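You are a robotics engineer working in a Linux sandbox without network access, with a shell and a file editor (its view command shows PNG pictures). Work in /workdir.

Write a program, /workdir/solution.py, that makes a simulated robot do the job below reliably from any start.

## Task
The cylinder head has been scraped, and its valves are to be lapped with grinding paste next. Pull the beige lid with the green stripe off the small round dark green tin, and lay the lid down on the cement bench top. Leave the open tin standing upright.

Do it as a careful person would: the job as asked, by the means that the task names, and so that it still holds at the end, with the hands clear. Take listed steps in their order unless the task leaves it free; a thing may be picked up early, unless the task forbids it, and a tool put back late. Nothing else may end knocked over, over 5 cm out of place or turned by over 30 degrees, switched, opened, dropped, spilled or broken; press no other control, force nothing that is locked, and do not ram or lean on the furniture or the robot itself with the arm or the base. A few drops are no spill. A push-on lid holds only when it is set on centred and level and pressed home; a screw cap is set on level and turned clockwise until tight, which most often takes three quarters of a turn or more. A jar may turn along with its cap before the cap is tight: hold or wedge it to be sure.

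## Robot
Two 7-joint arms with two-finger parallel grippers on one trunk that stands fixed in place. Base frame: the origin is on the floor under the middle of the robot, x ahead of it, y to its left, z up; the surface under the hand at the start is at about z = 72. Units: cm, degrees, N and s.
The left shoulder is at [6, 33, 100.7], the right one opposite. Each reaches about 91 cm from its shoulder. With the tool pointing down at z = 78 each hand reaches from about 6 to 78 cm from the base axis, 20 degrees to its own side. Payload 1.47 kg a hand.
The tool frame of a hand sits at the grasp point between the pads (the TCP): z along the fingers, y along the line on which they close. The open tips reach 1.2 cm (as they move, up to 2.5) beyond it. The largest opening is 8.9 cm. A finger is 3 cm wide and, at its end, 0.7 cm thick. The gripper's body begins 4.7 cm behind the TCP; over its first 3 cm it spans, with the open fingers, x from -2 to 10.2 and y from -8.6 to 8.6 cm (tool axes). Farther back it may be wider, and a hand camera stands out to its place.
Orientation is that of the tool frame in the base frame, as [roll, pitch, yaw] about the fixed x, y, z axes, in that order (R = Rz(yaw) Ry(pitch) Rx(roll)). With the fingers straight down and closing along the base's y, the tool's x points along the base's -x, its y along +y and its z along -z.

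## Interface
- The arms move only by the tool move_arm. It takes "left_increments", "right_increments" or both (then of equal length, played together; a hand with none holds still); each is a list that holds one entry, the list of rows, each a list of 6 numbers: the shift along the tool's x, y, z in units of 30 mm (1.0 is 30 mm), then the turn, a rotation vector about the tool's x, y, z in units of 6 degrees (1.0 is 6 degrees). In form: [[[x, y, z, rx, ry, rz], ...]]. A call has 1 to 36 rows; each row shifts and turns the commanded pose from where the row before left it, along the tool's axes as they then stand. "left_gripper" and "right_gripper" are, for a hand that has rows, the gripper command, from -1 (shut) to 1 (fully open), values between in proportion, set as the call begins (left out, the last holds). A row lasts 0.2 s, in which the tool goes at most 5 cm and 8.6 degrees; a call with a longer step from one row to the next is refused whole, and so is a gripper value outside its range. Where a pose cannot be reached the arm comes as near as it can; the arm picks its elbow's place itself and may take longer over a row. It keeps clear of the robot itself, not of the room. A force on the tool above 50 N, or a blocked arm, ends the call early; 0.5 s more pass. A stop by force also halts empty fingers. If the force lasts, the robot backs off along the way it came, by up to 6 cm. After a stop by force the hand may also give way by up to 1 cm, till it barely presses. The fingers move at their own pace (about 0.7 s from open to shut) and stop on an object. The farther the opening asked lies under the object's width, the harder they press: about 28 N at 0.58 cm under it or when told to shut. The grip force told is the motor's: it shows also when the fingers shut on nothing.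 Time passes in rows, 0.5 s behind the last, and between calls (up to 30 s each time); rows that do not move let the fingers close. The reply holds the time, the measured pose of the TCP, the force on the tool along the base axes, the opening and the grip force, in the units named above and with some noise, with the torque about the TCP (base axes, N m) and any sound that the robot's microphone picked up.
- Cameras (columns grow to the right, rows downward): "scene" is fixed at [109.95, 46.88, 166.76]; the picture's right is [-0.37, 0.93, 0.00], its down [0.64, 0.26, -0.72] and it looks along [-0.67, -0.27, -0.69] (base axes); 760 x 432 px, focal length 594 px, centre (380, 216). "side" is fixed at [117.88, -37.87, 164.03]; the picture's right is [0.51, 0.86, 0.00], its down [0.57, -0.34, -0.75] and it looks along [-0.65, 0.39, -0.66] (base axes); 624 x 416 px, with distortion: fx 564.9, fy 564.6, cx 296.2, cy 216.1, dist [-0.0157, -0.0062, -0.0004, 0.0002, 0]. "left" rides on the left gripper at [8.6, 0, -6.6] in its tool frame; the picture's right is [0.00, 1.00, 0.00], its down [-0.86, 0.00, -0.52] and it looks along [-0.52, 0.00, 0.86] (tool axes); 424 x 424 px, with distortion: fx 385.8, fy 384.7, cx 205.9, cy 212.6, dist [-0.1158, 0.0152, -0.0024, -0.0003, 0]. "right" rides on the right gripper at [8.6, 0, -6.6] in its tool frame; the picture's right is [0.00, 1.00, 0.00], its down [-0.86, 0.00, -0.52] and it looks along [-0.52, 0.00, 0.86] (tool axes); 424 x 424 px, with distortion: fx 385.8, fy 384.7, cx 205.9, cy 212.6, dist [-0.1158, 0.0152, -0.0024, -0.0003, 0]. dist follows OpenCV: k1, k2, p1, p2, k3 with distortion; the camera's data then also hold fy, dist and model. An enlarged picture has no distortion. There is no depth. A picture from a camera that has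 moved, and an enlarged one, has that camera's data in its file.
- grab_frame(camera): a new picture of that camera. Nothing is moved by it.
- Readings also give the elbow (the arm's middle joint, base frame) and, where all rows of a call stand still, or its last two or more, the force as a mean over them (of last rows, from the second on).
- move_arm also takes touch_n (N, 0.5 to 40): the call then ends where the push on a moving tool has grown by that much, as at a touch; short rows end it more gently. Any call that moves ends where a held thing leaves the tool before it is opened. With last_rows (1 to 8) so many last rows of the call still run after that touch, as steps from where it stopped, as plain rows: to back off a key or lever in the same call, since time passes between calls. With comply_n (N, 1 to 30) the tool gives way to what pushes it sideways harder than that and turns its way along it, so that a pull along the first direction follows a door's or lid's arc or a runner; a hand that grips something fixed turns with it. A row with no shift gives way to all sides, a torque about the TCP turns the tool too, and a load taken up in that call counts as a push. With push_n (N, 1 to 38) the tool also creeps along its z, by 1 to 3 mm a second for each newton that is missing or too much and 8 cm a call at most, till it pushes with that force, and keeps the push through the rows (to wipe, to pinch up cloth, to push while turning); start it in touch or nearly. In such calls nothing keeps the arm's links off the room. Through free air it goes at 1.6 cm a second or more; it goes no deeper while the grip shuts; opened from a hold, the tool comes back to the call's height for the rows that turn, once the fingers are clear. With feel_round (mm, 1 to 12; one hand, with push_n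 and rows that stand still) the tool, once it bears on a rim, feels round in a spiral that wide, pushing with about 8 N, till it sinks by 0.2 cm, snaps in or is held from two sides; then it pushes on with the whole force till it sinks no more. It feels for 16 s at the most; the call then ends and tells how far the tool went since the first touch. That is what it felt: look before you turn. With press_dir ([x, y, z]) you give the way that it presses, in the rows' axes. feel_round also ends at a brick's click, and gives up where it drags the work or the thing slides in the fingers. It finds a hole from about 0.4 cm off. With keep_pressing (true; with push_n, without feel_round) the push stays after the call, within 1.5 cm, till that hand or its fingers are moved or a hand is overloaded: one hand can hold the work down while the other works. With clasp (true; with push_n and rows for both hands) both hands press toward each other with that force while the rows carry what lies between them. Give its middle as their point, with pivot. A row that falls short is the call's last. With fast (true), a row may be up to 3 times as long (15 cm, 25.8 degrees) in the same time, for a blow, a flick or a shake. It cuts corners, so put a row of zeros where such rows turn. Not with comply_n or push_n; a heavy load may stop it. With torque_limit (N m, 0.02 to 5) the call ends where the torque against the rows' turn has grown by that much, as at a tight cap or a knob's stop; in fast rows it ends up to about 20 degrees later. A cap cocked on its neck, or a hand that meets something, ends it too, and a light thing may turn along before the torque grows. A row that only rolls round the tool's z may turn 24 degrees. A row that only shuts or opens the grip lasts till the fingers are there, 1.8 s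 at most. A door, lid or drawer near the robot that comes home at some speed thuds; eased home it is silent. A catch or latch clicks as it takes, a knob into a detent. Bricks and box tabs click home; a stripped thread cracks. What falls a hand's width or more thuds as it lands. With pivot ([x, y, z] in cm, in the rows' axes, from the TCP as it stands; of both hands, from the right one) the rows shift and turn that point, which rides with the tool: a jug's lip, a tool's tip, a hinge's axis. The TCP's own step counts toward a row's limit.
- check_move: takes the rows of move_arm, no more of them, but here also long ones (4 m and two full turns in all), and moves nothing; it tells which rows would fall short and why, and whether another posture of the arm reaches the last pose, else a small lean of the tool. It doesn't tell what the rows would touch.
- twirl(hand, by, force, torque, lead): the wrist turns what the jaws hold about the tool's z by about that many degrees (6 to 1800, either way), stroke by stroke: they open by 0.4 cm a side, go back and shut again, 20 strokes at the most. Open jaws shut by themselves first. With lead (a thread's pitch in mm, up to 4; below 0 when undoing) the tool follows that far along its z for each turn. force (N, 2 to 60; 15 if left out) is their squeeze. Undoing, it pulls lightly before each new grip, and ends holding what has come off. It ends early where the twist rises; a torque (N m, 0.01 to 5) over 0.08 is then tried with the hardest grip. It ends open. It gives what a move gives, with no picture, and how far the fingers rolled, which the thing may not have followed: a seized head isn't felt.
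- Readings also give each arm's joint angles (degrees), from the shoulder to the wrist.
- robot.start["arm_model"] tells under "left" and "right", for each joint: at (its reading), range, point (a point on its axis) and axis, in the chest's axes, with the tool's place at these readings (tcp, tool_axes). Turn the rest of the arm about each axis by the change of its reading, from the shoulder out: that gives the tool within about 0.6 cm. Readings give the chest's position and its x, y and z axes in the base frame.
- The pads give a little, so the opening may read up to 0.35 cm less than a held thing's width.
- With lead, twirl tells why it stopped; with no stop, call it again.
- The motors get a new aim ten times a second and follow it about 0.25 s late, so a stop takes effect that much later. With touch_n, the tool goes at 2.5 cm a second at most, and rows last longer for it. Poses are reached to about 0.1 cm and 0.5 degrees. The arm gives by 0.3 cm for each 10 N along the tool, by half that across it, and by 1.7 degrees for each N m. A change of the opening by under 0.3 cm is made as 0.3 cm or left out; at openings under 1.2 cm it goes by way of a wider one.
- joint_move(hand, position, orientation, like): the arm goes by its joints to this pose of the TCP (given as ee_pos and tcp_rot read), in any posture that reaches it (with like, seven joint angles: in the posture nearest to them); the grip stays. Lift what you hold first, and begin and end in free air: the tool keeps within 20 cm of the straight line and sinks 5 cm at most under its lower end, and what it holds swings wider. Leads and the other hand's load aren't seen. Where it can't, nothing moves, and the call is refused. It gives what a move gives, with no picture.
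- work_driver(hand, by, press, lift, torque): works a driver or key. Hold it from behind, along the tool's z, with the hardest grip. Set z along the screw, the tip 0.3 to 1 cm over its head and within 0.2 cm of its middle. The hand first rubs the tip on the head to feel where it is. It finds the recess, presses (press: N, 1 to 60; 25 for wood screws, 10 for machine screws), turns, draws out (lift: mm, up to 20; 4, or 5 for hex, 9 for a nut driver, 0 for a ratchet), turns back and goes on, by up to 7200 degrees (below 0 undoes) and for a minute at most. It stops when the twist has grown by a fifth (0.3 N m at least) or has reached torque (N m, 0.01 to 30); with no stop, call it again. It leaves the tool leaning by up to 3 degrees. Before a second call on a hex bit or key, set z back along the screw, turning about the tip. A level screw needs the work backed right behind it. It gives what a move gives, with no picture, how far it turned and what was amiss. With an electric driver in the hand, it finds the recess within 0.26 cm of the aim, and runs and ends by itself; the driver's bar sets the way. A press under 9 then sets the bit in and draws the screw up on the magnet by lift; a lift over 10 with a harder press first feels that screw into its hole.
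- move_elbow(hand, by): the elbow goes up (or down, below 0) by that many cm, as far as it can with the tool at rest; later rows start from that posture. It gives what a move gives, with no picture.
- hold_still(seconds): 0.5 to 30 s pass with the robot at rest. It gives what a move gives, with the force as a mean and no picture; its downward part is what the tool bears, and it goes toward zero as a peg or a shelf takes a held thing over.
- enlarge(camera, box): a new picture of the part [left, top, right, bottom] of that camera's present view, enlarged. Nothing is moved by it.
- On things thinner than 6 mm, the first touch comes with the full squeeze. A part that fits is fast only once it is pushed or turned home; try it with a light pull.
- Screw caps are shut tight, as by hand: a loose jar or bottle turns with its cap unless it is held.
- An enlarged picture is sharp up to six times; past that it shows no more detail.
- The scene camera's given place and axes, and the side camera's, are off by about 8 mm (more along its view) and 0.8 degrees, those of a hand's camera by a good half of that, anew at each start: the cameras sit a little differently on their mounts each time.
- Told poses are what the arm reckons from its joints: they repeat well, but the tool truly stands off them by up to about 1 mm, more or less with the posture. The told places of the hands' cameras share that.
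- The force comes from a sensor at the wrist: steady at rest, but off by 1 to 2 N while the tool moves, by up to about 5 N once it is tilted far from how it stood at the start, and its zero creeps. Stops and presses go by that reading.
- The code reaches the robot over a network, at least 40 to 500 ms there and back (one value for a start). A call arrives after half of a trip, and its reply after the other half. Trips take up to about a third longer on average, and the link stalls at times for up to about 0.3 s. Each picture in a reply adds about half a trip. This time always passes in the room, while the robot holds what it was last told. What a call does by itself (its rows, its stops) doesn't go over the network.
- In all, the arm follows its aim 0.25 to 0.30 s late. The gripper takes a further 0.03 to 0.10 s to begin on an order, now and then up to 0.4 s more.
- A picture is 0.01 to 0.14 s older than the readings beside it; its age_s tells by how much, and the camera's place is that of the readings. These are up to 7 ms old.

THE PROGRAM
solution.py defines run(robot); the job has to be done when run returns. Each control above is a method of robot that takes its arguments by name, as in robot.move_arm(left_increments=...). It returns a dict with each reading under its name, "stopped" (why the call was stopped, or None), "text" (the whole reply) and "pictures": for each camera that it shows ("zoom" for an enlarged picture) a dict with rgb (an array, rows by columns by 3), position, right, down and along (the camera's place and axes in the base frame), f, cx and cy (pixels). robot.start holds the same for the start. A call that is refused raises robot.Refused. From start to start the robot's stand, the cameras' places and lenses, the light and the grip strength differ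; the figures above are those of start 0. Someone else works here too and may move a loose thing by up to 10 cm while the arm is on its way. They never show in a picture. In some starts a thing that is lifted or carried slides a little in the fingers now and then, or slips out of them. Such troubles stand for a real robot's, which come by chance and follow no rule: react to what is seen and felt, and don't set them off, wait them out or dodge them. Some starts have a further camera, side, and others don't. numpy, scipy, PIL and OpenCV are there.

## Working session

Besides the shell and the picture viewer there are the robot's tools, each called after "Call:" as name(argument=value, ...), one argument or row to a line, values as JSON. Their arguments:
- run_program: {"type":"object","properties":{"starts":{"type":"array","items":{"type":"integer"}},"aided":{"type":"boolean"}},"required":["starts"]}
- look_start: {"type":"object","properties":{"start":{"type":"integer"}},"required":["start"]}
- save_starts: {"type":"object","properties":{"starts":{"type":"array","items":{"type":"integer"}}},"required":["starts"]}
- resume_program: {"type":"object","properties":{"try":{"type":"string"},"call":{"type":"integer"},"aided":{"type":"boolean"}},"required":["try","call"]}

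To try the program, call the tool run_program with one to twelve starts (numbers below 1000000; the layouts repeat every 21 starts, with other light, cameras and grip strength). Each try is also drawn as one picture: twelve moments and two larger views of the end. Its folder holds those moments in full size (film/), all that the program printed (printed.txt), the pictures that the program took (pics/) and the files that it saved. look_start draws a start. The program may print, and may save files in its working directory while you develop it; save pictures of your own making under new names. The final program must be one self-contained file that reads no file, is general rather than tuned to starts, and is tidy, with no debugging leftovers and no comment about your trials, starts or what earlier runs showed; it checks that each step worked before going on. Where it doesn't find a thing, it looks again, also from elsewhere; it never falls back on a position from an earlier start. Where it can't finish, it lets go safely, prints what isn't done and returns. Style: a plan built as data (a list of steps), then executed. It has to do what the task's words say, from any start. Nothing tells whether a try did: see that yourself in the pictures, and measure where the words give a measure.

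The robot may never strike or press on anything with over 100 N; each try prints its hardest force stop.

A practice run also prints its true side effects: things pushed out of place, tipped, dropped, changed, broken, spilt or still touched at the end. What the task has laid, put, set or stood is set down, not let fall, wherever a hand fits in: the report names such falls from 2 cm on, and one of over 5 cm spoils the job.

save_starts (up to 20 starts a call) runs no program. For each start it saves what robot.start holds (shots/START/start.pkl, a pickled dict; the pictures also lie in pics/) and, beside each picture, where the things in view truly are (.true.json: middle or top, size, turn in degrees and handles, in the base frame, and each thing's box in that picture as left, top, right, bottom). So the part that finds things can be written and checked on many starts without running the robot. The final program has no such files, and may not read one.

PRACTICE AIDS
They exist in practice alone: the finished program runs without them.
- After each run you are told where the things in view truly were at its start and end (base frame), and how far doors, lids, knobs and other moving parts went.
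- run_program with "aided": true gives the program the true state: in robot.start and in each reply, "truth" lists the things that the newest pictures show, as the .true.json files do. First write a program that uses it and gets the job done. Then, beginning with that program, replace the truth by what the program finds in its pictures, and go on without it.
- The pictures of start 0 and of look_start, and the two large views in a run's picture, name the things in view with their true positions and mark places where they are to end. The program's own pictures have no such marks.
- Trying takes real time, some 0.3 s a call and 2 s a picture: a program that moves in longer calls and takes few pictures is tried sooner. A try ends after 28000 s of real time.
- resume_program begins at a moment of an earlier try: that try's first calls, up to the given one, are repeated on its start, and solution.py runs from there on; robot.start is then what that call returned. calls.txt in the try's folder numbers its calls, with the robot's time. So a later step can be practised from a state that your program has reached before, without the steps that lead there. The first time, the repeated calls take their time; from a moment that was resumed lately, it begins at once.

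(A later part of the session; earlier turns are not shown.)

Call:
run_program(
  starts=[0,1,2,3,4,5,6,7,8,9,10,11],
  aided=true,
)

```text
start 0: the program ran to its end; ended at 59 s after 47 calls; force stops 0; side effects: none; picture: runs/007_start0/film.png
truly, at the start (base frame, cm): grinding paste tin middle [51.0, 1.0, 74.9], turned -90.0 degrees; cement bench top top [53.0, 1.0, 72.0], turned -90.0 degrees; small exhaust valve middle [41.9, -19.0, 72.7], turned -90.0 degrees; large intake valve middle [41.9, 21.0, 72.8], turned -90.0 degrees; paste tin lid middle [51.0, 1.0, 77.9], turned -90.0 degrees; cylinder head middle [62.5, 37.5, 77.0], turned -90.0 degrees; lapping stick middle [67.0, -29.1, 72.9], turned -90.0 degrees; T-handle scraper middle [88.2, 4.9, 91.4], turned 177.0 degrees; small rag middle [84.8, -25.4, 89.8], its own corners [[78.7, -22.3, 89.1], [80.9, -29.7, 87.7], [90.9, -28.4, 90.9], [89.0, -20.5, 90.1]], 79% lying open
truly, at the end (base frame, cm): grinding paste tin middle [51.1, 0.9, 74.9], turned -90.0 degrees; cement bench top top [53.0, 1.0, 72.0], turned -90.0 degrees; paste tin lid middle [52.9, 9.9, 72.4], turned -91.0 degrees; large intake valve middle [41.9, 21.0, 72.8], turned -90.0 degrees; small exhaust valve middle [41.9, -19.0, 72.7], turned -90.0 degrees; cylinder head middle [62.5, 37.5, 77.0], turned -90.0 degrees; T-handle scraper middle [88.2, 4.9, 91.4], turned 177.0 degrees; lapping stick middle [67.0, -29.1, 72.9], turned -90.0 degrees; cream-handled pick middle [88.5, 2.3, 91.3], turned -6.0 degrees; narrow oily rag middle [86.7, -15.4, 90.1], its own corners [[79.1, -16.5, 88.7], [86.2, -23.1, 89.6], [93.7, -14.7, 92.1], [86.3, -8.1, 91.6]], 76% lying open; small rag middle [84.8,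 -25.4, 89.8], its own corners [[78.7, -22.3, 89.1], [80.9, -29.7, 87.7], [90.9, -28.4, 90.9], [89.0, -20.5, 90.1]], 79% lying open; low wooden stool middle [93.2, 14.3, 81.5], turned -90.0 degrees
, 0.95, 82.61] [-179.9, -0.1, 79.0] F [0.2, 0.1, 0.5] w 6.76 0.1 [54, 27, -21, 107, 13, 48, 106]  
    #30 t40.8 l [51.13, 1.02, 79.59] [-179.9, 0.0, 79.5] F [0.2, 0.4, -0.4] w 6.76 0.0 [54, 30, -20, 108, 14, 44, 105]  
    #31 t42.5 l [51.11, 0.96, 79.57] [-179.8, -0.2, 79.6] F [-0.4, 0.3, -0.3] w 5.43 27.8 [54, 30, -20, 108, 14, 45, 106]  
== pull the lid
    #32 t43.5 l [51.09, 0.99, 79.78] [-179.9, -0.3, 79.6] F [0.6, 0.6, -5.4] w 5.43 28.4 [54, 30, -20, 108, 14, 45, 106]  
      TRUE grinding paste tin [51.1, 1.0, 75.1] tilt 0 yaw -90.0
      TRUE paste tin lid [51.1, 1.0, 78.1] tilt 0 yaw -90.0
    #33 t44.5 l [51.14, 1.01, 80.01] [-179.9, -0.4, 79.6] F [1.8, 1.2, -9.8] w 5.43 27.7 [54, 30, -20, 108, 14, 45, 106]  
      TRUE grinding paste tin [51.2, 1.1, 75.3] tilt 0 yaw -90.0
      TRUE paste tin lid [51.2, 1.0, 78.3] tilt 0 yaw -90.0
    #34 t45.5 l [51.11, 1.11, 80.24] [-179.9, -0.4, 79.7] F [3.6, 1.5, -13.5] w 5.43 27.3 [54, 30, -21, 108, 14, 45, 106]  
      TRUE grinding paste tin [51.2, 1.2, 75.5] tilt 1 yaw -90.0
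      TRUE paste tin lid [51.1, 1.1, 78.5] tilt 1 yaw -90.0
    #35 t46.5 l [51.11, 0.89, 81.24] [180.0, -0.1, 79.6] F [0.3, 0.2, 0.1] w 5.43 27.7 [54, 29, -21, 107, 13, 46, 106]  ['heard: pop']
      TRUE grinding paste tin [51.1, 1.0, 74.9] tilt 0 yaw -90.0
      TRUE paste tin lid [51.1, 0.9, 79.6] tilt 1 yaw -90.0
== lay the lid down
    #36 t48.7 l [52.87, 9.87, 75.46] [-180.0, 0.0, 79.0] F [-0.5, 0.4, -0.1] w 5.43 28.1 [46, 31, -20, 116, 17, 36, 94]  
      TRUE paste tin lid [52.9, 9.9, 73.8] tilt 1 yaw -91.0
    #37 t50.8 l [52.89, 9.88, 74.19] [-180.0, -0.1, 79.0] F [-0.4, 0.1, 0.5] w 5.43 27.3 [45, 32, -19, 116, 18, 35, 93] stopped in row 8 (left hand): the force on the tool changed by as much as was asked; the commanded pose now li 
      TRUE paste tin lid [52.9, 9.9, 72.5] tilt 1 yaw -91.0
    #38 t51.8 l [52.89, 9.88, 74.19] [-180.0, -0.1, 79.0] F [-0.8, 0.1, 0.0] w 6.55 0.1 [45, 32, -19, 116, 18, 35, 93]  
    #39 t53.6 l [52.86, 9.89, 84.24] [-180.0, -0.1, 79.0] F [-0.2, 0.5, -0.1] w 6.55 0.1 [48, 20, -24, 114, 11, 47, 98]  
== let go of the tin
    #41 t54.9 r [50.99, 0.29, 74.78] [-180.0, -72.1, 79.5] F [-0.6, 0.0, 0.5] w 8.83 0.0 [41, 44, -24, 123, 120, 77, -157]  
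    #42 t56.7 r [49.59, -7.19, 77.16] [179.9, -72.1, 79.3] F [-0.4, 0.3, 0.4] w 8.83 0.0 [36, 38, -29, 131, 111, 82, -159]  
    #43 t58.1 r [49.48, -7.21, 87.21] [-179.6, -71.9, 78.7] F [-0.7, -0.2, 0.5] w 8.83 0.1 [40, 18, -33, 136, 102, 73, -149]

start 1: the program ran to its end; ended at 69 s after 45 calls; force stops 0; side effects: none; picture: runs/007_start1/film.png
truly, at the start (base frame, cm): grinding paste tin middle [61.0, 1.0, 74.9], turned -90.0 degrees; cement bench top top [63.0, 1.0, 72.0], turned -90.0 degrees; small exhaust valve middle [51.9, -19.0, 72.7], turned -90.0 degrees; large intake valve middle [51.9, 21.0, 72.8], turned -90.0 degrees; paste tin lid middle [61.0, 1.0, 77.9], turned -90.0 degrees; cylinder head middle [72.5, 37.5, 77.0], turned -90.0 degrees
truly, at the end (base frame, cm): grinding paste tin middle [61.3, 0.9, 74.9], turned -92.0 degrees; cement bench top top [63.0, 1.0, 72.0], turned -90.0 degrees; paste tin lid middle [64.0, 9.5, 72.4], turned -92.0 degrees; large intake valve middle [51.9, 21.0, 72.8], turned -90.0 degrees; small exhaust valve middle [51.9, -19.0, 72.7], turned -90.0 degrees; split pin middle [87.7, 10.5, 72.1], turned -152.0 degrees; T-handle scraper middle [98.2, 4.9, 91.4], turned 177.0 degrees; cylinder head middle [72.5, 37.5, 77.0], turned -90.0 degrees; lapping stick middle [77.0, -29.1, 72.9], turned -90.0 degrees; cream-handled pick middle [98.5, 2.3, 91.3], turned -6.0 degrees; narrow oily rag middle [96.7, -15.4, 90.1], its own corners [[89.1, -16.5, 88.7], [96.2, -23.1, 89.6], [103.7, -14.7, 92.1], [96.3, -8.1, 91.6]], 76% lying open; low wooden stool middle [103.2, 14.3, 81.5], turned -90.0 degrees; small rag middle [94.8, -25.4, 89.8], its own corners [[88.7, -22.3, 89.1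], [90.9, -29.7, 87.7], [100.9, -28.4, 90.9], [99.0, -20.5, 90.1]], 79% lying open
79.4, -71.9, 73.1] F [0.2, -0.8, 1.2] w 8.87 0.0 [38, 52, -24, 107, 124, 72, -148]  
   see right [61.21  0.69 78.55] 0.73
    #26 t43.6 r [61.05, 0.11, 74.83] [179.6, -71.9, 72.9] F [0.5, -0.6, 1.3] w 4.92 27.7 [38, 51, -24, 107, 124, 72, -148]  
      TRUE grinding paste tin [61.3, 0.9, 74.9] tilt 0 yaw -92.0
      TRUE paste tin lid [61.3, 0.9, 77.9] tilt 0 yaw -92.0
   see right [61.55  0.63 78.53] 0.71
   see left [61.58  1.01 78.73] 0.76
top [61.23992535  0.72692011 78.42790323]
== grip the lid
    #29 t46.9 l [61.25, 0.69, 82.55] [-179.8, 0.0, 73.1] F [0.0, 0.4, 0.0] w 6.76 0.1 [58, 50, -41, 79, 34, 64, 85]  
    #30 t49.0 l [61.3, 0.86, 79.6] [-179.8, 0.0, 72.7] F [-0.1, 0.2, 0.3] w 6.76 0.0 [58, 52, -41, 80, 36, 61, 84]  
    #31 t50.8 l [61.26, 0.71, 79.64] [-179.9, 0.1, 72.6] F [-0.2, 0.3, 0.4] w 5.43 27.8 [58, 52, -41, 80, 36, 61, 84]  
== pull the lid
    #32 t52.0 l [61.23, 0.77, 79.8] [180.0, 0.0, 72.7] F [1.1, 0.1, -4.5] w 5.43 27.9 [58, 52, -41, 80, 36, 61, 84]  
      TRUE grinding paste tin [61.3, 1.0, 75.1] tilt 0 yaw -92.0
      TRUE paste tin lid [61.3, 1.0, 78.1] tilt 0 yaw -92.0
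    #33 t53.2 l [61.25, 0.74, 80.38] [-179.9, 0.1, 72.6] F [0.0, 0.2, -0.6] w 5.43 28.2 [58, 52, -41, 80, 36, 62, 84]  ['heard: pop']
      TRUE grinding paste tin [61.3, 0.9, 74.9] tilt 0 yaw -92.0
      TRUE paste tin lid [61.3, 1.0, 78.6] tilt 0 yaw -92.0
== lay the lid down
    #34 t55.8 l [63.89, 9.34, 75.56] [180.0, 0.2, 73.1] F [0.3, 0.5, 0.1] w 5.43 27.9 [52, 54, -40, 85, 39, 55, 74]  
      TRUE paste tin lid [64.0, 9.5, 73.8] tilt 0 yaw -92.0
    #35 t58.3 l [63.92, 9.35, 74.26] [-179.9, 0.1, 73.1] F [-0.2, 0.4, 0.7] w 5.43 27.7 [51, 55, -39, 85, 40, 54, 74] stopped in row 8 (left hand): the force on the tool changed by as much as was asked; the commanded pose now li 
      TRUE paste tin lid [64.0, 9.5, 72.5] tilt 0 yaw -92.0
    #36 t59.5 l [63.91, 9.35, 74.26] [-179.9, 0.1, 73.1] F [0.0, 0.3, 0.4] w 6.55 0.1 [51, 55, -39, 85, 40, 54, 74]  
    #37 t61.6 l [63.85, 9.4, 84.29] [179.6, -0.2, 73.1] F [-0.1, 0.7, -0.2] w 6.55 0.1 [54, 46, -43, 84, 33, 63, 77]  
== let go of the tin
    #39 t63.4 r [61.03, 0.11, 74.82] [179.6, -71.8, 72.9] F [0.5, -0.2, 1.3] w 8.83 0.0 [38, 51, -24, 107, 124, 72, -148]  
    #40 t65.5 r [58.76, -7.17, 77.32] [179.4, -71.9, 73.4] F [0.6, -0.9, 1.5] w 8.83 0.1 [34, 44, -28, 117, 116, 78, -151]  
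    #41 t67.1 r [58.75, -7.14, 87.24] [-179.4, -72.2, 72.2] F [0.4, -0.2, 1.4] w 8.83 0.0 [38, 29, -32, 122, 109, 73, -142]

start 2: the program ran to its end; ended at 72 s after 46 calls; force stops 0; side effects: none; picture: runs/007_start2/film.png
truly, at the start (base frame, cm): grinding paste tin middle [56.0, 1.0, 74.9], turned -90.0 degrees; cement bench top top [58.0, 1.0, 72.0], turned -90.0 degrees; small exhaust valve middle [46.9, -19.0, 72.7], turned -90.0 degrees; paste tin lid middle [56.0, 1.0, 77.9], turned -90.0 degrees; large intake valve middle [46.9, 21.0, 72.8], turned -90.0 degrees; lapping stick middle [72.0, -29.1, 72.9], turned -90.0 degrees; cylinder head middle [67.5, 37.5, 77.0], turned -90.0 degrees
truly, at the end (base frame, cm): grinding paste tin middle [55.8, 1.1, 74.9], turned -91.0 degrees; cement bench top top [58.0, 1.0, 72.0], turned -90.0 degrees; paste tin lid middle [58.0, 10.0, 72.4], turned -91.0 degrees; large intake valve middle [46.9, 21.0, 72.8], turned -90.0 degrees; small exhaust valve middle [46.9, -19.0, 72.7], turned -90.0 degrees; cylinder head middle [67.5, 37.5, 77.0], turned -90.0 degrees; T-handle scraper middle [93.2, 4.9, 91.4], turned 177.0 degrees; lapping stick middle [72.0, -29.1, 72.9], turned -90.0 degrees; cream-handled pick middle [93.5, 2.3, 91.3], turned -6.0 degrees; narrow oily rag middle [91.7, -15.4, 90.1], its own corners [[84.1, -16.5, 88.7], [91.2, -23.1, 89.6], [98.7, -14.7, 92.1], [91.3, -8.1, 91.6]], 76% lying open; small rag middle [89.8, -25.4, 89.8], its own corners [[83.7, -22.3, 89.1], [85.9, -29.7, 87.7], [95.9, -28.4, 90.9], [94.0, -20.5, 90.1]], 79% lying open; low wooden stool middle [98.2, 14.3, 81.5], turned -90.0 degrees
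.2 r [55.62, -0.04, 74.88] [179.3, -72.2, 77.3] F [0.7, -0.2, 0.7] w 4.91 25.9 [40, 47, -25, 116, 122, 76, -153]  
      TRUE grinding paste tin [55.8, 1.1, 74.9] tilt 0 yaw -91.0
      TRUE paste tin lid [55.8, 1.1, 77.9] tilt 0 yaw -91.0
   see right [55.53  0.72 78.58] 0.69
   see left [55.65  1.15 78.47] 0.77
top [55.78371567  0.6547345  78.41822581]
== grip the lid
    #29 t47.5 l [55.81, 0.69, 82.57] [179.8, 0.1, 76.6] F [-0.3, 0.7, 0.2] w 6.83 0.1 [65, 40, -39, 95, 29, 56, 92]  
    #30 t49.6 l [55.77, 0.53, 79.6] [179.8, 0.2, 76.7] F [0.3, 0.3, 0.8] w 6.83 0.0 [64, 42, -38, 96, 31, 53, 91]  
    #31 t51.7 l [55.73, 0.51, 79.61] [-179.8, 0.1, 76.6] F [-2.6, 1.0, 3.2] w 5.48 25.9 [64, 42, -37, 95, 31, 53, 91]  
== pull the lid
    #32 t52.9 l [55.69, 0.62, 79.72] [-179.8, 0.0, 76.7] F [-1.1, 0.9, -4.2] w 5.48 25.3 [64, 42, -38, 96, 31, 53, 91]  
    #33 t54.2 l [55.73, 0.65, 80.0] [-180.0, 0.0, 76.7] F [0.8, 2.1, -9.5] w 5.48 25.9 [65, 42, -39, 96, 32, 54, 90]  
      TRUE grinding paste tin [55.9, 1.1, 75.3] tilt 0 yaw -91.0
      TRUE paste tin lid [55.9, 1.1, 78.3] tilt 0 yaw -91.0
    #34 t55.8 l [55.75, 0.48, 80.79] [-179.9, 0.1, 76.6] F [-0.1, 0.2, 0.3] w 5.48 25.6 [65, 42, -39, 95, 31, 55, 91]  ['heard: pop']
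      TRUE grinding paste tin [55.7, 1.1, 74.9] tilt 0 yaw -91.0
      TRUE paste tin lid [55.9, 1.0, 79.1] tilt 0 yaw -91.0
== lay the lid down
    #35 t58.2 l [57.88, 9.59, 75.44] [-179.9, -0.3, 76.7] F [-0.3, 0.3, 0.1] w 5.48 25.6 [57, 43, -37, 102, 34, 46, 79]  
      TRUE paste tin lid [58.0, 10.1, 73.7] tilt 1 yaw -91.0
    #36 t60.6 l [57.9, 9.54, 74.23] [-179.9, -0.3, 76.7] F [0.4, 0.0, 0.2] w 5.48 25.6 [56, 44, -36, 102, 35, 45, 79] stopped in row 8 (left hand): the force on the tool changed by as much as was asked; the commanded pose now li 
      TRUE paste tin lid [58.0, 10.0, 72.5] tilt 1 yaw -91.0
    #37 t61.9 l [57.89, 9.54, 74.22] [-179.9, -0.3, 76.7] F [0.2, 0.2, -0.1] w 6.56 0.0 [56, 44, -36, 102, 35, 45, 79]  
    #38 t64.0 l [57.77, 9.56, 84.28] [179.6, 0.3, 76.8] F [-0.3, 0.5, -0.3] w 6.56 0.2 [60, 34, -42, 102, 27, 54, 84]  
== let go of the tin
    #40 t66.0 r [55.62, -0.03, 74.86] [179.3, -72.2, 77.3] F [1.1, -0.4, 0.6] w 8.83 0.0 [40, 47, -25, 116, 122, 76, -153]  
    #41 t68.0 r [53.84, -7.48, 77.33] [-179.4, -72.1, 75.9] F [0.7, -0.3, 0.7] w 8.83 0.1 [35, 41, -29, 125, 113, 81, -155]  
    #42 t69.7 r [53.83, -7.38, 87.32] [-179.7, -72.1, 76.6] F [0.9, -0.5, 0.4] w 8.83 0.1 [40, 24, -35, 129, 105, 75, -145]

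start 3: the program ran to its end; ended at 57 s after 46 calls; force stops 0; side effects: none; picture: runs/007_start3/film.png
truly, at the start (base frame, cm): grinding paste tin middle [51.0, 1.0, 74.9], turned -90.0 degrees; cement bench top top [53.0, 1.0, 72.0], turned -90.0 degrees; large intake valve middle [41.9, 21.0, 72.8], turned -90.0 degrees; paste tin lid middle [51.0, 1.0, 77.9], turned -90.0 degrees; small exhaust valve middle [41.9, -19.0, 72.7], turned -90.0 degrees; cylinder head middle [62.5, 37.5, 77.0], turned -90.0 degrees; lapping stick middle [67.0, -29.1, 72.9], turned -90.0 degrees; T-handle scraper middle [88.2, 4.9, 91.4], turned 177.0 degrees; small rag middle [84.8, -25.4, 89.8], its own corners [[78.7, -22.3, 89.1], [80.9, -29.7, 87.7], [90.9, -28.4, 90.9], [89.0, -20.5, 90.1]], 79% lying open
truly, at the end (base frame, cm): grinding paste tin middle [50.8, 1.0, 74.9], turned -89.0 degrees; cement bench top top [53.0, 1.0, 72.0], turned -90.0 degrees; paste tin lid middle [52.6, 9.9, 72.4], turned -90.0 degrees; large intake valve middle [41.9, 21.0, 72.8], turned -90.0 degrees; small exhaust valve middle [41.9, -19.0, 72.7], turned -90.0 degrees; cylinder head middle [62.5, 37.5, 77.0], turned -90.0 degrees; T-handle scraper middle [88.2, 4.9, 91.4], turned 177.0 degrees; lapping stick middle [67.0, -29.1, 72.9], turned -90.0 degrees; cream-handled pick middle [88.5, 2.3, 91.3], turned -6.0 degrees; narrow oily rag middle [86.7, -15.4, 90.1], its own corners [[79.1, -16.5, 88.7], [86.2, -23.1, 89.6], [93.7, -14.7, 92.1], [86.3, -8.1, 91.6]], 76% lying open; small rag middle [84.8, -25.4, 89.8], its own corners [[78.7, -22.3, 89.1], [80.9, -29.7, 87.7], [90.9, -28.4, 90.9], [89.0, -20.5, 90.1]], 79% lying open; low wooden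 stool middle [93.2, 14.3, 81.5], turned -90.0 degrees
.63, 0.04, 74.93] [-179.9, -72.0, 78.9] F [0.5, -0.1, 0.2] w 4.89 28.1 [42, 43, -24, 124, 121, 78, -157]  
      TRUE grinding paste tin [50.8, 1.0, 74.9] tilt 0 yaw -89.0
      TRUE paste tin lid [50.8, 1.0, 77.9] tilt 0 yaw -89.0
   see right [50.57  0.78 78.7 ] 0.73
   see left [50.62  1.07 78.5 ] 0.77
top [50.76768351  0.73654236 78.49854839]
== grip the lid
    #29 t38.2 l [50.77, 0.8, 82.71] [-180.0, 0.3, 78.7] F [0.0, 0.1, -0.2] w 6.81 0.1 [53, 26, -19, 108, 12, 48, 107]  
    #30 t40.2 l [50.75, 0.69, 79.69] [-179.9, 0.2, 79.2] F [0.2, -0.2, 0.1] w 6.81 0.0 [52, 30, -18, 108, 13, 44, 106]  
    #31 t42.0 l [50.75, 0.67, 79.72] [-179.9, 0.0, 79.1] F [0.5, 0.1, 1.1] w 5.49 28.6 [52, 30, -18, 108, 13, 44, 106]  
== pull the lid
    #32 t43.0 l [50.74, 0.73, 79.85] [180.0, -0.2, 79.2] F [1.8, 0.9, -4.3] w 5.49 28.4 [53, 29, -18, 108, 13, 44, 107]  
    #33 t44.0 l [50.75, 0.8, 80.09] [180.0, -0.3, 79.3] F [2.8, 1.1, -8.3] w 5.49 27.8 [53, 29, -18, 108, 12, 45, 107]  
      TRUE grinding paste tin [50.8, 1.1, 75.3] tilt 0 yaw -89.0
      TRUE paste tin lid [50.8, 1.1, 78.3] tilt 0 yaw -89.0
    #34 t45.0 l [50.76, 0.66, 80.86] [-179.9, 0.0, 79.2] F [-0.1, 0.1, -0.2] w 5.49 28.0 [53, 28, -18, 108, 12, 46, 107]  ['heard: pop']
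      TRUE grinding paste tin [50.8, 1.0, 74.9] tilt 0 yaw -89.0
      TRUE paste tin lid [50.8, 1.0, 79.0] tilt 0 yaw -89.0
== lay the lid down
    #35 t47.1 l [52.47, 9.62, 75.57] [179.9, -0.1, 78.7] F [0.1, 0.0, -0.2] w 5.49 28.2 [45, 30, -18, 117, 15, 36, 95]  
      TRUE paste tin lid [52.5, 9.9, 73.7] tilt 0 yaw -89.0
    #36 t49.3 l [52.55, 9.6, 74.31] [179.9, -0.1, 78.6] F [0.3, -0.1, 0.2] w 5.49 28.1 [44, 32, -18, 116, 16, 34, 94] stopped in row 8 (left hand): the force on the tool changed by as much as was asked; the commanded pose now li 
      TRUE paste tin lid [52.6, 9.9, 72.5] tilt 0 yaw -89.0
    #37 t50.3 l [52.55, 9.6, 74.31] [179.9, -0.1, 78.7] F [0.2, 0.1, -0.1] w 6.55 0.1 [44, 32, -18, 116, 16, 34, 94]  
    #38 t52.1 l [52.47, 9.59, 84.3] [179.9, -0.1, 78.6] F [0.0, 0.3, -0.4] w 6.55 0.1 [47, 20, -22, 115, 9, 47, 99]  
== let go of the tin
    #40 t53.4 r [50.61, 0.05, 74.93] [-179.8, -72.0, 78.8] F [0.7, -0.1, -0.2] w 8.84 0.0 [42, 43, -24, 124, 121, 77, -157]  
    #41 t55.2 r [49.17, -7.39, 77.4] [-179.8, -71.9, 78.8] F [0.6, -0.1, -0.2] w 8.84 0.1 [37, 37, -30, 132, 111, 82, -159]  
    #42 t56.6 r [49.14, -7.42, 87.39] [-179.7, -71.9, 78.5] F [0.4, 0.3, -0.1] w 8.84 0.0 [41, 17, -34, 137, 102, 73, -149]

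start 4: the program ran to its end; ended at 66 s after 46 calls; force stops 0; side effects: none; picture: runs/007_start4/film.png
truly, at the start (base frame, cm): grinding paste tin middle [61.0, 1.0, 74.9], turned -90.0 degrees; cement bench top top [63.0, 1.0, 72.0], turned -90.0 degrees; small exhaust valve middle [51.9, -19.0, 72.7], turned -90.0 degrees; large intake valve middle [51.9, 21.0, 72.8], turned -90.0 degrees; paste tin lid middle [61.0, 1.0, 77.9], turned -90.0 degrees; cylinder head middle [72.5, 37.5, 77.0], turned -90.0 degrees
truly, at the end (base frame, cm): grinding paste tin middle [61.0, 1.0, 74.9], turned -90.0 degrees; cement bench top top [63.0, 1.0, 72.0], turned -90.0 degrees; paste tin lid middle [63.4, 9.7, 72.4], turned -89.0 degrees; large intake valve middle [51.9, 21.0, 72.8], turned -90.0 degrees; small exhaust valve middle [51.9, -19.0, 72.7], turned -90.0 degrees; split pin middle [87.7, 10.5, 72.1], turned -152.0 degrees; cylinder head middle [72.5, 37.5, 77.0], turned -90.0 degrees; T-handle scraper middle [98.2, 4.9, 91.4], turned 177.0 degrees; lapping stick middle [77.0, -29.1, 72.9], turned -90.0 degrees; cream-handled pick middle [98.5, 2.3, 91.3], turned -6.0 degrees; narrow oily rag middle [96.7, -15.4, 90.1], its own corners [[89.1, -16.5, 88.7], [96.2, -23.1, 89.6], [103.7, -14.7, 92.1], [96.3, -8.1, 91.6]], 76% lying open; low wooden stool middle [103.2, 14.3, 81.5], turned -90.0 degrees; small rag middle [94.8, -25.4, 89.8], its own corners [[88.7, -22.3, 89.1], [90.9, -29.7, 87.7], [100.9, -28.4, 90.9], [99.0, -20.5, 90.1]], 79% lying open
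 107, 124, 75, -148]  
   see right [60.87  0.64 78.75] 0.72
    #26 t41.2 r [60.65, 0.08, 74.81] [179.8, -72.1, 74.0] F [0.1, -0.3, 0.0] w 4.97 27.5 [40, 52, -27, 107, 124, 75, -148]  
   see right [60.89  0.66 78.73] 0.71
   see left [60.91  1.06 78.62] 0.77
top [60.82522577  0.67842837 78.40774194]
== grip the lid
    #29 t44.1 l [60.86, 0.71, 82.62] [179.9, -0.3, 74.0] F [0.4, 0.1, 0.1] w 6.76 0.1 [54, 46, -32, 81, 26, 60, 90]  
    #30 t46.3 l [60.84, 0.6, 79.63] [-179.7, -0.1, 73.5] F [0.0, 0.1, 1.2] w 6.76 0.2 [53, 48, -31, 81, 27, 58, 89]  
    #31 t48.0 l [60.86, 0.61, 79.65] [-179.8, -0.1, 73.5] F [0.3, 0.1, -0.1] w 5.45 27.3 [53, 48, -31, 82, 27, 58, 89]  
== pull the lid
    #32 t49.3 l [60.87, 0.68, 79.83] [-179.8, -0.1, 73.5] F [1.8, -0.4, -4.7] w 5.45 27.8 [53, 48, -31, 82, 27, 58, 89]  
      TRUE paste tin lid [61.0, 1.0, 78.1] tilt 0 yaw -90.0
    #33 t50.4 l [60.91, 0.73, 80.06] [-179.9, -0.2, 73.6] F [2.6, -0.5, -8.1] w 5.45 27.9 [53, 48, -31, 82, 26, 58, 90]  
      TRUE grinding paste tin [61.0, 1.1, 75.3] tilt 0 yaw -90.0
      TRUE paste tin lid [61.0, 1.1, 78.3] tilt 0 yaw -90.0
    #34 t51.7 l [60.9, 0.65, 80.87] [-179.8, 0.0, 73.5] F [0.2, 0.0, 0.1] w 5.45 28.1 [53, 47, -31, 81, 26, 59, 90]  ['heard: pop']
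      TRUE grinding paste tin [61.0, 0.9, 74.9] tilt 0 yaw -90.0
      TRUE paste tin lid [61.0, 1.0, 79.1] tilt 0 yaw -90.0
== lay the lid down
    #35 t54.0 l [63.26, 9.34, 75.43] [180.0, 0.3, 73.9] F [0.1, -0.2, -0.2] w 5.45 27.8 [46, 49, -31, 88, 30, 51, 79]  
      TRUE paste tin lid [63.4, 9.7, 73.7] tilt 0 yaw -90.0
    #36 t56.3 l [63.31, 9.31, 74.23] [180.0, 0.3, 73.9] F [0.3, 0.0, 0.3] w 5.45 27.9 [46, 51, -30, 88, 31, 50, 78] stopped in row 8 (left hand): the force on the tool changed by as much as was asked; the commanded pose now li 
      TRUE paste tin lid [63.4, 9.7, 72.5] tilt 0 yaw -90.0
    #37 t57.5 l [63.3, 9.31, 74.22] [180.0, 0.3, 73.9] F [0.2, 0.0, 0.0] w 6.55 0.0 [46, 51, -30, 88, 31, 50, 78]  
    #38 t59.4 l [63.27, 9.29, 84.24] [180.0, -0.1, 73.5] F [0.3, -0.1, -0.1] w 6.55 0.0 [48, 41, -34, 86, 25, 60, 82]  
== let go of the tin
    #40 t61.1 r [60.65, 0.08, 74.79] [-179.9, -72.0, 73.7] F [-0.1, -0.2, 0.2] w 8.83 0.1 [40, 52, -27, 107, 124, 75, -147]  
    #41 t63.1 r [58.54, -7.19, 77.3] [-180.0, -72.0, 73.7] F [0.2, -0.2, 0.0] w 8.83 0.1 [36, 45, -31, 117, 116, 80, -150]  
    #42 t64.7 r [58.44, -7.18, 87.22] [-179.7, -71.9, 73.5] F [0.3, -0.1, 0.2] w 8.83 0.0 [41, 30, -36, 122, 109, 75, -142]

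start 5: the program ran to its end; ended at 44 s after 34 calls; force stops 0; side effects: paste tin is still touched; picture: runs/007_start5/film.png
truly, at the start (base frame, cm): grinding paste tin middle [56.0, 1.0, 74.9], turned -90.0 degrees; cement bench top top [58.0, 1.0, 72.0], turned -90.0 degrees; large intake valve middle [46.9, 21.0, 72.8], turned -90.0 degrees; paste tin lid middle [56.0, 1.0, 77.9], turned -90.0 degrees; small exhaust valve middle [46.9, -19.0, 72.7], turned -90.0 degrees; cylinder head middle [67.5, 37.5, 77.0], turned -90.0 degrees; lapping stick middle [72.0, -29.1, 72.9], turned -90.0 degrees
truly, at the end (base frame, cm): grinding paste tin middle [55.9, 1.1, 74.9], turned -90.0 degrees; cement bench top top [58.0, 1.0, 72.0], turned -90.0 degrees; paste tin lid middle [55.9, 1.1, 77.9], turned -90.0 degrees; small exhaust valve middle [46.9, -19.0, 72.7], turned -90.0 degrees; large intake valve middle [46.9, 21.0, 72.8], turned -90.0 degrees; split pin middle [82.7, 10.5, 72.1], turned -152.0 degrees; lapping stick middle [72.0, -29.1, 72.9], turned -90.0 degrees; T-handle scraper middle [93.2, 4.9, 91.4], turned 177.0 degrees; cream-handled pick middle [93.5, 2.3, 91.3], turned -6.0 degrees; cylinder head middle [67.5, 37.5, 77.0], turned -90.0 degrees; narrow oily rag middle [91.7, -15.4, 90.1], its own corners [[84.1, -16.5, 88.7], [91.2, -23.1, 89.6], [98.7, -14.7, 92.1], [91.3, -8.1, 91.6]], 76% lying open; small rag middle [89.8, -25.4, 89.8], its own corners [[83.7, -22.3, 89.1], [85.9, -29.7, 87.7], [95.9, -28.4, 90.9], [94.0, -20.5, 90.1]], 79% lying open; low wooden stool middle [98.2, 14.3, 81.5], turned -90.0 degrees
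  #8 t12.2 l [56.65, 1.63, 90.27] [180.0, 0.2, -23.9] F [-0.1, 0.0, -0.4] w 8.88 0.0 [46, 28, -17, 90, 9, 62, 2]  
   see left [55.93  1.02 78.07] 0.65
   see right [56.6   1.5  77.72] 0.54
shifts [ 0.21 -0.35  0.17] [ 0.07 -0.26 -0.34]
    #11 t17.1 l [56.53, 1.46, 90.36] [179.9, 0.1, 76.0] F [-0.2, 0.1, -0.1] w 8.88 0.1 [59, 31, -34, 90, 19, 64, 96]  
   see left [55.65  1.24 77.86] 0.79
   see right [56.3   1.34 77.83] 0.74
shifts [0.09 0.05 0.18] [-0.04 -0.46 -0.69]
== feel the lid
   see left [56.01  1.02 77.84] 0.77
    #15 t21.0 l [56.04, 1.06, 84.26] [-179.9, -0.1, 75.9] F [0.0, 0.1, 0.0] w 2.0 0.0 [58, 35, -32, 95, 21, 56, 95]  
   see right [55.98  0.93 77.92] 0.63
    #17 t24.9 l [56.13, 1.1, 80.96] [-179.9, -0.1, 75.9] F [-0.1, 0.1, 0.6] w 2.0 0.2 [57, 38, -30, 96, 23, 52, 94] stopped in row 13 (left hand): the force on the tool changed by as much as was asked; the commanded pose now l 
    #18 t26.1 l [55.95, 1.04, 88.34] [179.8, 0.0, 76.3] F [0.0, 0.3, -0.1] w 2.0 0.1 [59, 32, -32, 93, 19, 61, 97]  
height 78.50774193548386 shifts [ 0.09  0.05 -0.36] [ 0.48 -0.46 -0.86]
== hold the tin
   see right [56.04  1.   78.4 ] 0.73
    #20 t30.3 r [54.21, -6.11, 77.11] [-179.9, -71.9, 76.3] F [-1.2, 2.5, 0.1] w 8.88 0.2 [36, 41, -28, 124, 114, 80, -155]  
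   see right [55.97  0.87 78.5 ] 0.72
    #22 t33.1 r [54.99, -3.09, 76.01] [-179.9, -71.9, 75.7] F [-1.3, 2.2, 0.1] w 8.88 0.1 [37, 44, -25, 120, 118, 77, -154]  
   see right [55.94  0.79 78.54] 0.73
    #24 t35.8 r [55.84, 0.05, 74.92] [-179.8, -71.9, 75.7] F [-1.1, 2.4, -0.2] w 8.88 0.0 [39, 47, -24, 116, 122, 75, -153]  
   see right [55.93  0.73 78.54] 0.75
    #26 t38.3 r [55.85, 0.18, 74.94] [-179.6, -72.2, 75.4] F [-1.3, 2.4, 0.5] w 4.91 28.1 [39, 47, -24, 116, 122, 75, -153]  
   see right [55.8   0.84 78.52] 0.72
   see left [55.91  1.22 78.54] 0.78
top [56.00141747  0.7910696  78.50774194]
== grip the lid
    #29 t41.0 l [56.1, 0.82, 82.67] [179.9, 0.0, 75.9] F [-0.1, 0.0, -0.3] w 6.75 0.1 [57, 37, -30, 95, 22, 54, 95]  
    #30 t43.1 l [55.92, 0.73, 79.78] [-180.0, 0.0, 76.3] F [-0.4, 0.1, 0.4] w 6.75 0.0 [57, 39, -29, 96, 23, 51, 95] stopped in row 6 (left hand): the force on the tool changed by as much as was asked (hand on the other arm); t 
FAILED grip the lid the left hand ended 0.1 cm off its goal (stopped in row 6 (left hand): the force on the tool changed by as much as was asked (hand on the other arm); the commanded pose now lies on the row's line, as far along as the tool got)

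start 6: the program ran to its end; ended at 57 s after 46 calls; force stops 0; side effects: none; picture: runs/007_start6/film.png
truly, at the start (base frame, cm): grinding paste tin middle [51.0, 1.0, 74.9], turned -90.0 degrees; cement bench top top [53.0, 1.0, 72.0], turned -90.0 degrees; large intake valve middle [41.9, 21.0, 72.8], turned -90.0 degrees; paste tin lid middle [51.0, 1.0, 77.9], turned -90.0 degrees; small exhaust valve middle [41.9, -19.0, 72.7], turned -90.0 degrees; cylinder head middle [62.5, 37.5, 77.0], turned -90.0 degrees; lapping stick middle [67.0, -29.1, 72.9], turned -90.0 degrees; T-handle scraper middle [88.2, 4.9, 91.4], turned 177.0 degrees; small rag middle [84.8, -25.4, 89.8], its own corners [[78.7, -22.3, 89.1], [80.9, -29.7, 87.7], [90.9, -28.4, 90.9], [89.0, -20.5, 90.1]], 79% lying open; narrow oily rag middle [86.7, -15.4, 90.1], its own corners [[79.1, -16.5, 88.7], [86.2, -23.1, 89.6], [93.7, -14.7, 92.1], [86.3, -8.1, 91.6]], 76% lying open; split pin middle [77.7, 10.5, 72.1], turned -152.0 degrees
truly, at the end (base frame, cm): grinding paste tin middle [50.9, 1.0, 74.9], turned -89.0 degrees; cement bench top top [53.0, 1.0, 72.0], turned -90.0 degrees; paste tin lid middle [52.7, 9.9, 72.4], turned -89.0 degrees; large intake valve middle [41.9, 21.0, 72.8], turned -90.0 degrees; small exhaust valve middle [41.9, -19.0, 72.7], turned -90.0 degrees; split pin middle [77.7, 10.5, 72.1], turned -152.0 degrees; cylinder head middle [62.5, 37.5, 77.0], turned -90.0 degrees; T-handle scraper middle [88.2, 4.9, 91.4], turned 177.0 degrees; lapping stick middle [67.0, -29.1, 72.9], turned -90.0 degrees; cream-handled pick middle [88.5, 2.3, 91.3], turned -6.0 degrees; narrow oily rag middle [86.7, -15.4, 90.1], its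 own corners [[79.1, -16.5, 88.7], [86.2, -23.1, 89.6], [93.7, -14.7, 92.1], [86.3, -8.1, 91.6]], 76% lying open; small rag middle [84.8, -25.4, 89.8], its own corners [[78.7, -22.3, 89.1], [80.9, -29.7, 87.7], [90.9, -28.4, 90.9], [89.0, -20.5, 90.1]], 79% lying open; low wooden stool middle [93.2, 14.3, 81.5], turned -90.0 degrees
4, 74.81] [-179.8, -72.1, 78.8] F [0.2, -0.2, 0.0] w 4.9 28.1 [41, 43, -24, 123, 121, 77, -157]  
   see right [50.94  0.84 78.58] 0.69
   see left [50.92  1.12 78.49] 0.78
top [50.96389799  0.83270614 78.39822581]
== grip the lid
    #29 t37.9 l [51.04, 0.87, 82.54] [-179.8, -0.2, 78.9] F [0.0, -0.1, 0.0] w 6.8 0.0 [86, 44, -60, 104, 44, 59, 86]  
    #30 t39.7 l [50.94, 0.81, 79.59] [-179.8, -0.2, 79.3] F [-0.2, 0.1, -0.1] w 6.8 0.1 [84, 46, -57, 105, 47, 56, 86]  
    #31 t41.5 l [50.89, 0.8, 79.61] [-179.9, -0.2, 79.4] F [0.3, -0.1, -0.1] w 5.47 28.0 [84, 46, -57, 105, 47, 56, 86]  
== pull the lid
    #32 t42.5 l [50.92, 0.77, 79.77] [-179.9, -0.3, 79.4] F [1.1, 0.6, -5.5] w 5.47 28.0 [84, 46, -57, 105, 46, 56, 86]  
      TRUE grinding paste tin [51.0, 1.0, 75.1] tilt 0 yaw -89.0
      TRUE paste tin lid [51.0, 1.0, 78.1] tilt 0 yaw -89.0
    #33 t43.5 l [50.9, 0.86, 80.03] [-180.0, -0.4, 79.4] F [2.9, 0.8, -9.2] w 5.47 27.2 [84, 46, -58, 105, 46, 56, 86]  
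      TRUE grinding paste tin [51.0, 1.1, 75.3] tilt 1 yaw -89.0
      TRUE paste tin lid [50.9, 1.1, 78.3] tilt 1 yaw -89.0
    #34 t44.5 l [50.9, 0.72, 80.8] [179.9, -0.1, 79.3] F [0.1, -0.2, -0.1] w 5.47 27.6 [85, 45, -58, 105, 45, 57, 86]  ['heard: pop']
      TRUE grinding paste tin [50.9, 1.0, 74.9] tilt 0 yaw -89.0
      TRUE paste tin lid [50.9, 0.9, 79.1] tilt 0 yaw -89.0
== lay the lid down
    #35 t46.7 l [52.64, 9.8, 75.47] [-180.0, -0.1, 79.4] F [-0.2, -0.4, -0.1] w 5.47 27.9 [77, 46, -55, 113, 51, 49, 72]  
      TRUE paste tin lid [52.7, 10.0, 73.8] tilt 0 yaw -89.0
    #36 t48.9 l [52.71, 9.71, 74.22] [-180.0, -0.1, 79.4] F [-0.1, 0.1, 0.3] w 5.47 27.9 [76, 48, -54, 113, 52, 48, 72] stopped in row 8 (left hand): the force on the tool changed by as much as was asked; the commanded pose now li 
      TRUE paste tin lid [52.8, 9.9, 72.5] tilt 0 yaw -89.0
    #37 t49.9 l [52.6, 9.74, 74.23] [-180.0, -0.1, 79.4] F [-0.2, -0.1, -0.1] w 6.56 0.1 [76, 48, -54, 113, 52, 48, 72]  
    #38 t51.7 l [52.67, 9.78, 84.29] [-179.9, -0.1, 78.9] F [0.0, 0.0, 0.0] w 6.56 0.0 [83, 38, -65, 112, 41, 58, 78]  
== let go of the tin
    #40 t53.0 r [50.86, 0.22, 74.77] [-179.9, -72.1, 78.9] F [0.2, -0.1, -0.2] w 8.87 0.0 [41, 43, -24, 123, 121, 77, -157]  
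    #41 t54.8 r [49.39, -7.21, 77.22] [180.0, -72.1, 78.9] F [0.1, -0.2, -0.3] w 8.87 0.1 [36, 37, -29, 131, 111, 82, -159]  
    #42 t56.2 r [49.35, -7.27, 87.23] [-179.9, -72.0, 79.2] F [0.0, -0.3, -0.1] w 8.87 0.1 [40, 18, -32, 136, 102, 74, -149]

start 7: the program ran to its end; ended at 58 s after 46 calls; force stops 0; side effects: none; picture: runs/007_start7/film.png
truly, at the start (base frame, cm): grinding paste tin middle [61.0, 1.0, 74.9], turned -90.0 degrees; cement bench top top [63.0, 1.0, 72.0], turned -90.0 degrees; small exhaust valve middle [51.9, -19.0, 72.7], turned -90.0 degrees; paste tin lid middle [61.0, 1.0, 77.9], turned -90.0 degrees; large intake valve middle [51.9, 21.0, 72.8], turned -90.0 degrees; cylinder head middle [72.5, 37.5, 77.0], turned -90.0 degrees; lapping stick middle [77.0, -29.1, 72.9], turned -90.0 degrees
truly, at the end (base frame, cm): grinding paste tin middle [60.9, 1.0, 74.9], turned -90.0 degrees; cement bench top top [63.0, 1.0, 72.0], turned -90.0 degrees; paste tin lid middle [63.5, 9.7, 72.4], turned -89.0 degrees; large intake valve middle [51.9, 21.0, 72.8], turned -90.0 degrees; small exhaust valve middle [51.9, -19.0, 72.7], turned -90.0 degrees; split pin middle [87.7, 10.5, 72.1], turned -152.0 degrees; cylinder head middle [72.5, 37.5, 77.0], turned -90.0 degrees; T-handle scraper middle [98.2, 4.9, 91.4], turned 177.0 degrees; lapping stick middle [77.0, -29.1, 72.9], turned -90.0 degrees; cream-handled pick middle [98.5, 2.3, 91.3], turned -6.0 degrees; narrow oily rag middle [96.7, -15.4, 90.1], its own corners [[89.1, -16.5, 88.7], [96.2, -23.1, 89.6], [103.7, -14.7, 92.1], [96.3, -8.1, 91.6]], 76% lying open; low wooden stool middle [103.2, 14.3, 81.5], turned -90.0 degrees; small rag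 middle [94.8, -25.4, 89.8], its own corners [[88.7, -22.3, 89.1], [90.9, -29.7, 87.7], [100.9, -28.4, 90.9], [99.0, -20.5, 90.1]], 79% lying open
179.9, -72.0, 73.2] F [1.3, 1.4, -1.8] w 8.87 0.1 [40, 52, -26, 107, 124, 74, -148]  
   see right [60.77  0.77 78.73] 0.73
    #26 t36.5 r [60.61, 0.08, 74.83] [-179.9, -72.1, 73.1] F [1.2, 1.2, -2.1] w 4.97 27.7 [40, 52, -26, 108, 124, 74, -148]  
   see right [60.69  0.83 78.71] 0.71
   see left [60.83  1.19 78.65] 0.77
top [60.82444281  0.79313472 78.42774194]
== grip the lid
    #29 t38.9 l [60.84, 0.79, 82.62] [179.9, 0.0, 73.3] F [0.0, 0.1, 0.4] w 6.77 0.1 [52, 45, -30, 82, 24, 60, 90]  
    #30 t41.0 l [60.76, 0.79, 79.58] [179.9, 0.0, 73.3] F [0.0, 0.2, 0.3] w 6.77 0.1 [52, 47, -29, 83, 25, 56, 90]  
    #31 t42.5 l [60.84, 0.8, 79.62] [179.8, -0.1, 72.9] F [0.2, -0.4, 0.1] w 5.44 27.7 [52, 47, -29, 83, 25, 56, 89]  
== pull the lid
    #32 t43.6 l [60.82, 0.81, 79.72] [179.8, -0.2, 72.9] F [1.4, -0.3, -3.6] w 5.44 27.8 [52, 47, -29, 83, 25, 56, 89]  
    #33 t44.6 l [60.83, 0.93, 80.07] [179.8, -0.2, 73.0] F [3.6, -0.2, -8.5] w 5.44 27.8 [52, 47, -29, 83, 25, 57, 90]  
      TRUE grinding paste tin [60.9, 1.2, 75.3] tilt 0 yaw -90.0
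      TRUE paste tin lid [60.9, 1.2, 78.3] tilt 0 yaw -90.0
    #34 t45.6 l [60.79, 0.78, 80.84] [-179.9, 0.0, 72.9] F [-0.2, 0.0, 0.2] w 5.44 27.9 [52, 46, -30, 82, 25, 58, 90]  ['heard: pop']
      TRUE grinding paste tin [60.9, 1.0, 74.9] tilt 0 yaw -90.0
      TRUE paste tin lid [60.9, 1.0, 79.1] tilt 0 yaw -90.0
== lay the lid down
    #35 t47.8 l [63.43, 9.39, 75.51] [180.0, 0.0, 73.5] F [0.5, 0.0, 0.5] w 5.44 27.5 [45, 49, -29, 88, 28, 51, 79]  
      TRUE paste tin lid [63.5, 9.6, 73.8] tilt 0 yaw -89.0
    #36 t50.0 l [63.43, 9.41, 74.23] [180.0, 0.0, 73.4] F [0.0, 0.1, 0.8] w 5.44 27.2 [45, 50, -29, 88, 29, 50, 79] stopped in row 8 (left hand): the force on the tool changed by as much as was asked; the commanded pose now li 
      TRUE paste tin lid [63.5, 9.7, 72.5] tilt 0 yaw -89.0
    #37 t51.0 l [63.43, 9.41, 74.22] [-179.9, 0.0, 73.5] F [0.0, -0.1, 0.3] w 6.64 0.0 [45, 50, -29, 88, 29, 50, 79]  
    #38 t52.9 l [63.42, 9.48, 84.21] [-180.0, -0.1, 73.0] F [-0.1, 0.1, 0.0] w 6.64 0.0 [46, 41, -32, 86, 24, 60, 82]  
== let go of the tin
    #40 t54.2 r [60.6, 0.09, 74.84] [-179.9, -72.0, 73.1] F [1.3, 1.1, -2.1] w 8.84 0.1 [40, 52, -26, 108, 124, 74, -148]  
    #41 t56.0 r [58.39, -7.18, 77.29] [-179.9, -72.0, 73.1] F [1.3, 1.2, -2.2] w 8.84 0.1 [36, 45, -30, 118, 117, 80, -150]  
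    #42 t57.4 r [58.35, -7.22, 87.27] [-179.8, -72.0, 72.9] F [1.8, 1.3, -2.2] w 8.84 0.0 [41, 29, -36, 122, 109, 74, -142]

start 8: the program ran to its end; ended at 60 s after 47 calls; force stops 0; side effects: paste tin is still touched; paste tin/cap is still touched; picture: runs/007_start8/film.png
truly, at the start (base frame, cm): grinding paste tin middle [56.0, 1.0, 74.9], turned -90.0 degrees; cement bench top top [58.0, 1.0, 72.0], turned -90.0 degrees; large intake valve middle [46.9, 21.0, 72.8], turned -90.0 degrees; paste tin lid middle [56.0, 1.0, 77.9], turned -90.0 degrees; small exhaust valve middle [46.9, -19.0, 72.7], turned -90.0 degrees; cylinder head middle [67.5, 37.5, 77.0], turned -90.0 degrees; T-handle scraper middle [93.2, 4.9, 91.4], turned 177.0 degrees; lapping stick middle [72.0, -29.1, 72.9], turned -90.0 degrees; split pin middle [82.7, 10.5, 72.1], turned -152.0 degrees; cream-handled pick middle [93.5, 2.3, 91.3], turned -6.0 degrees; small rag middle [89.8, -25.3, 89.8], its own corners [[83.7, -22.3, 89.1], [85.9, -29.7, 87.7], [95.9, -28.4, 90.9], [94.0, -20.5, 90.1]], 79% lying open; low wooden stool middle [98.2, 14.3, 81.5], turned -90.0 degrees
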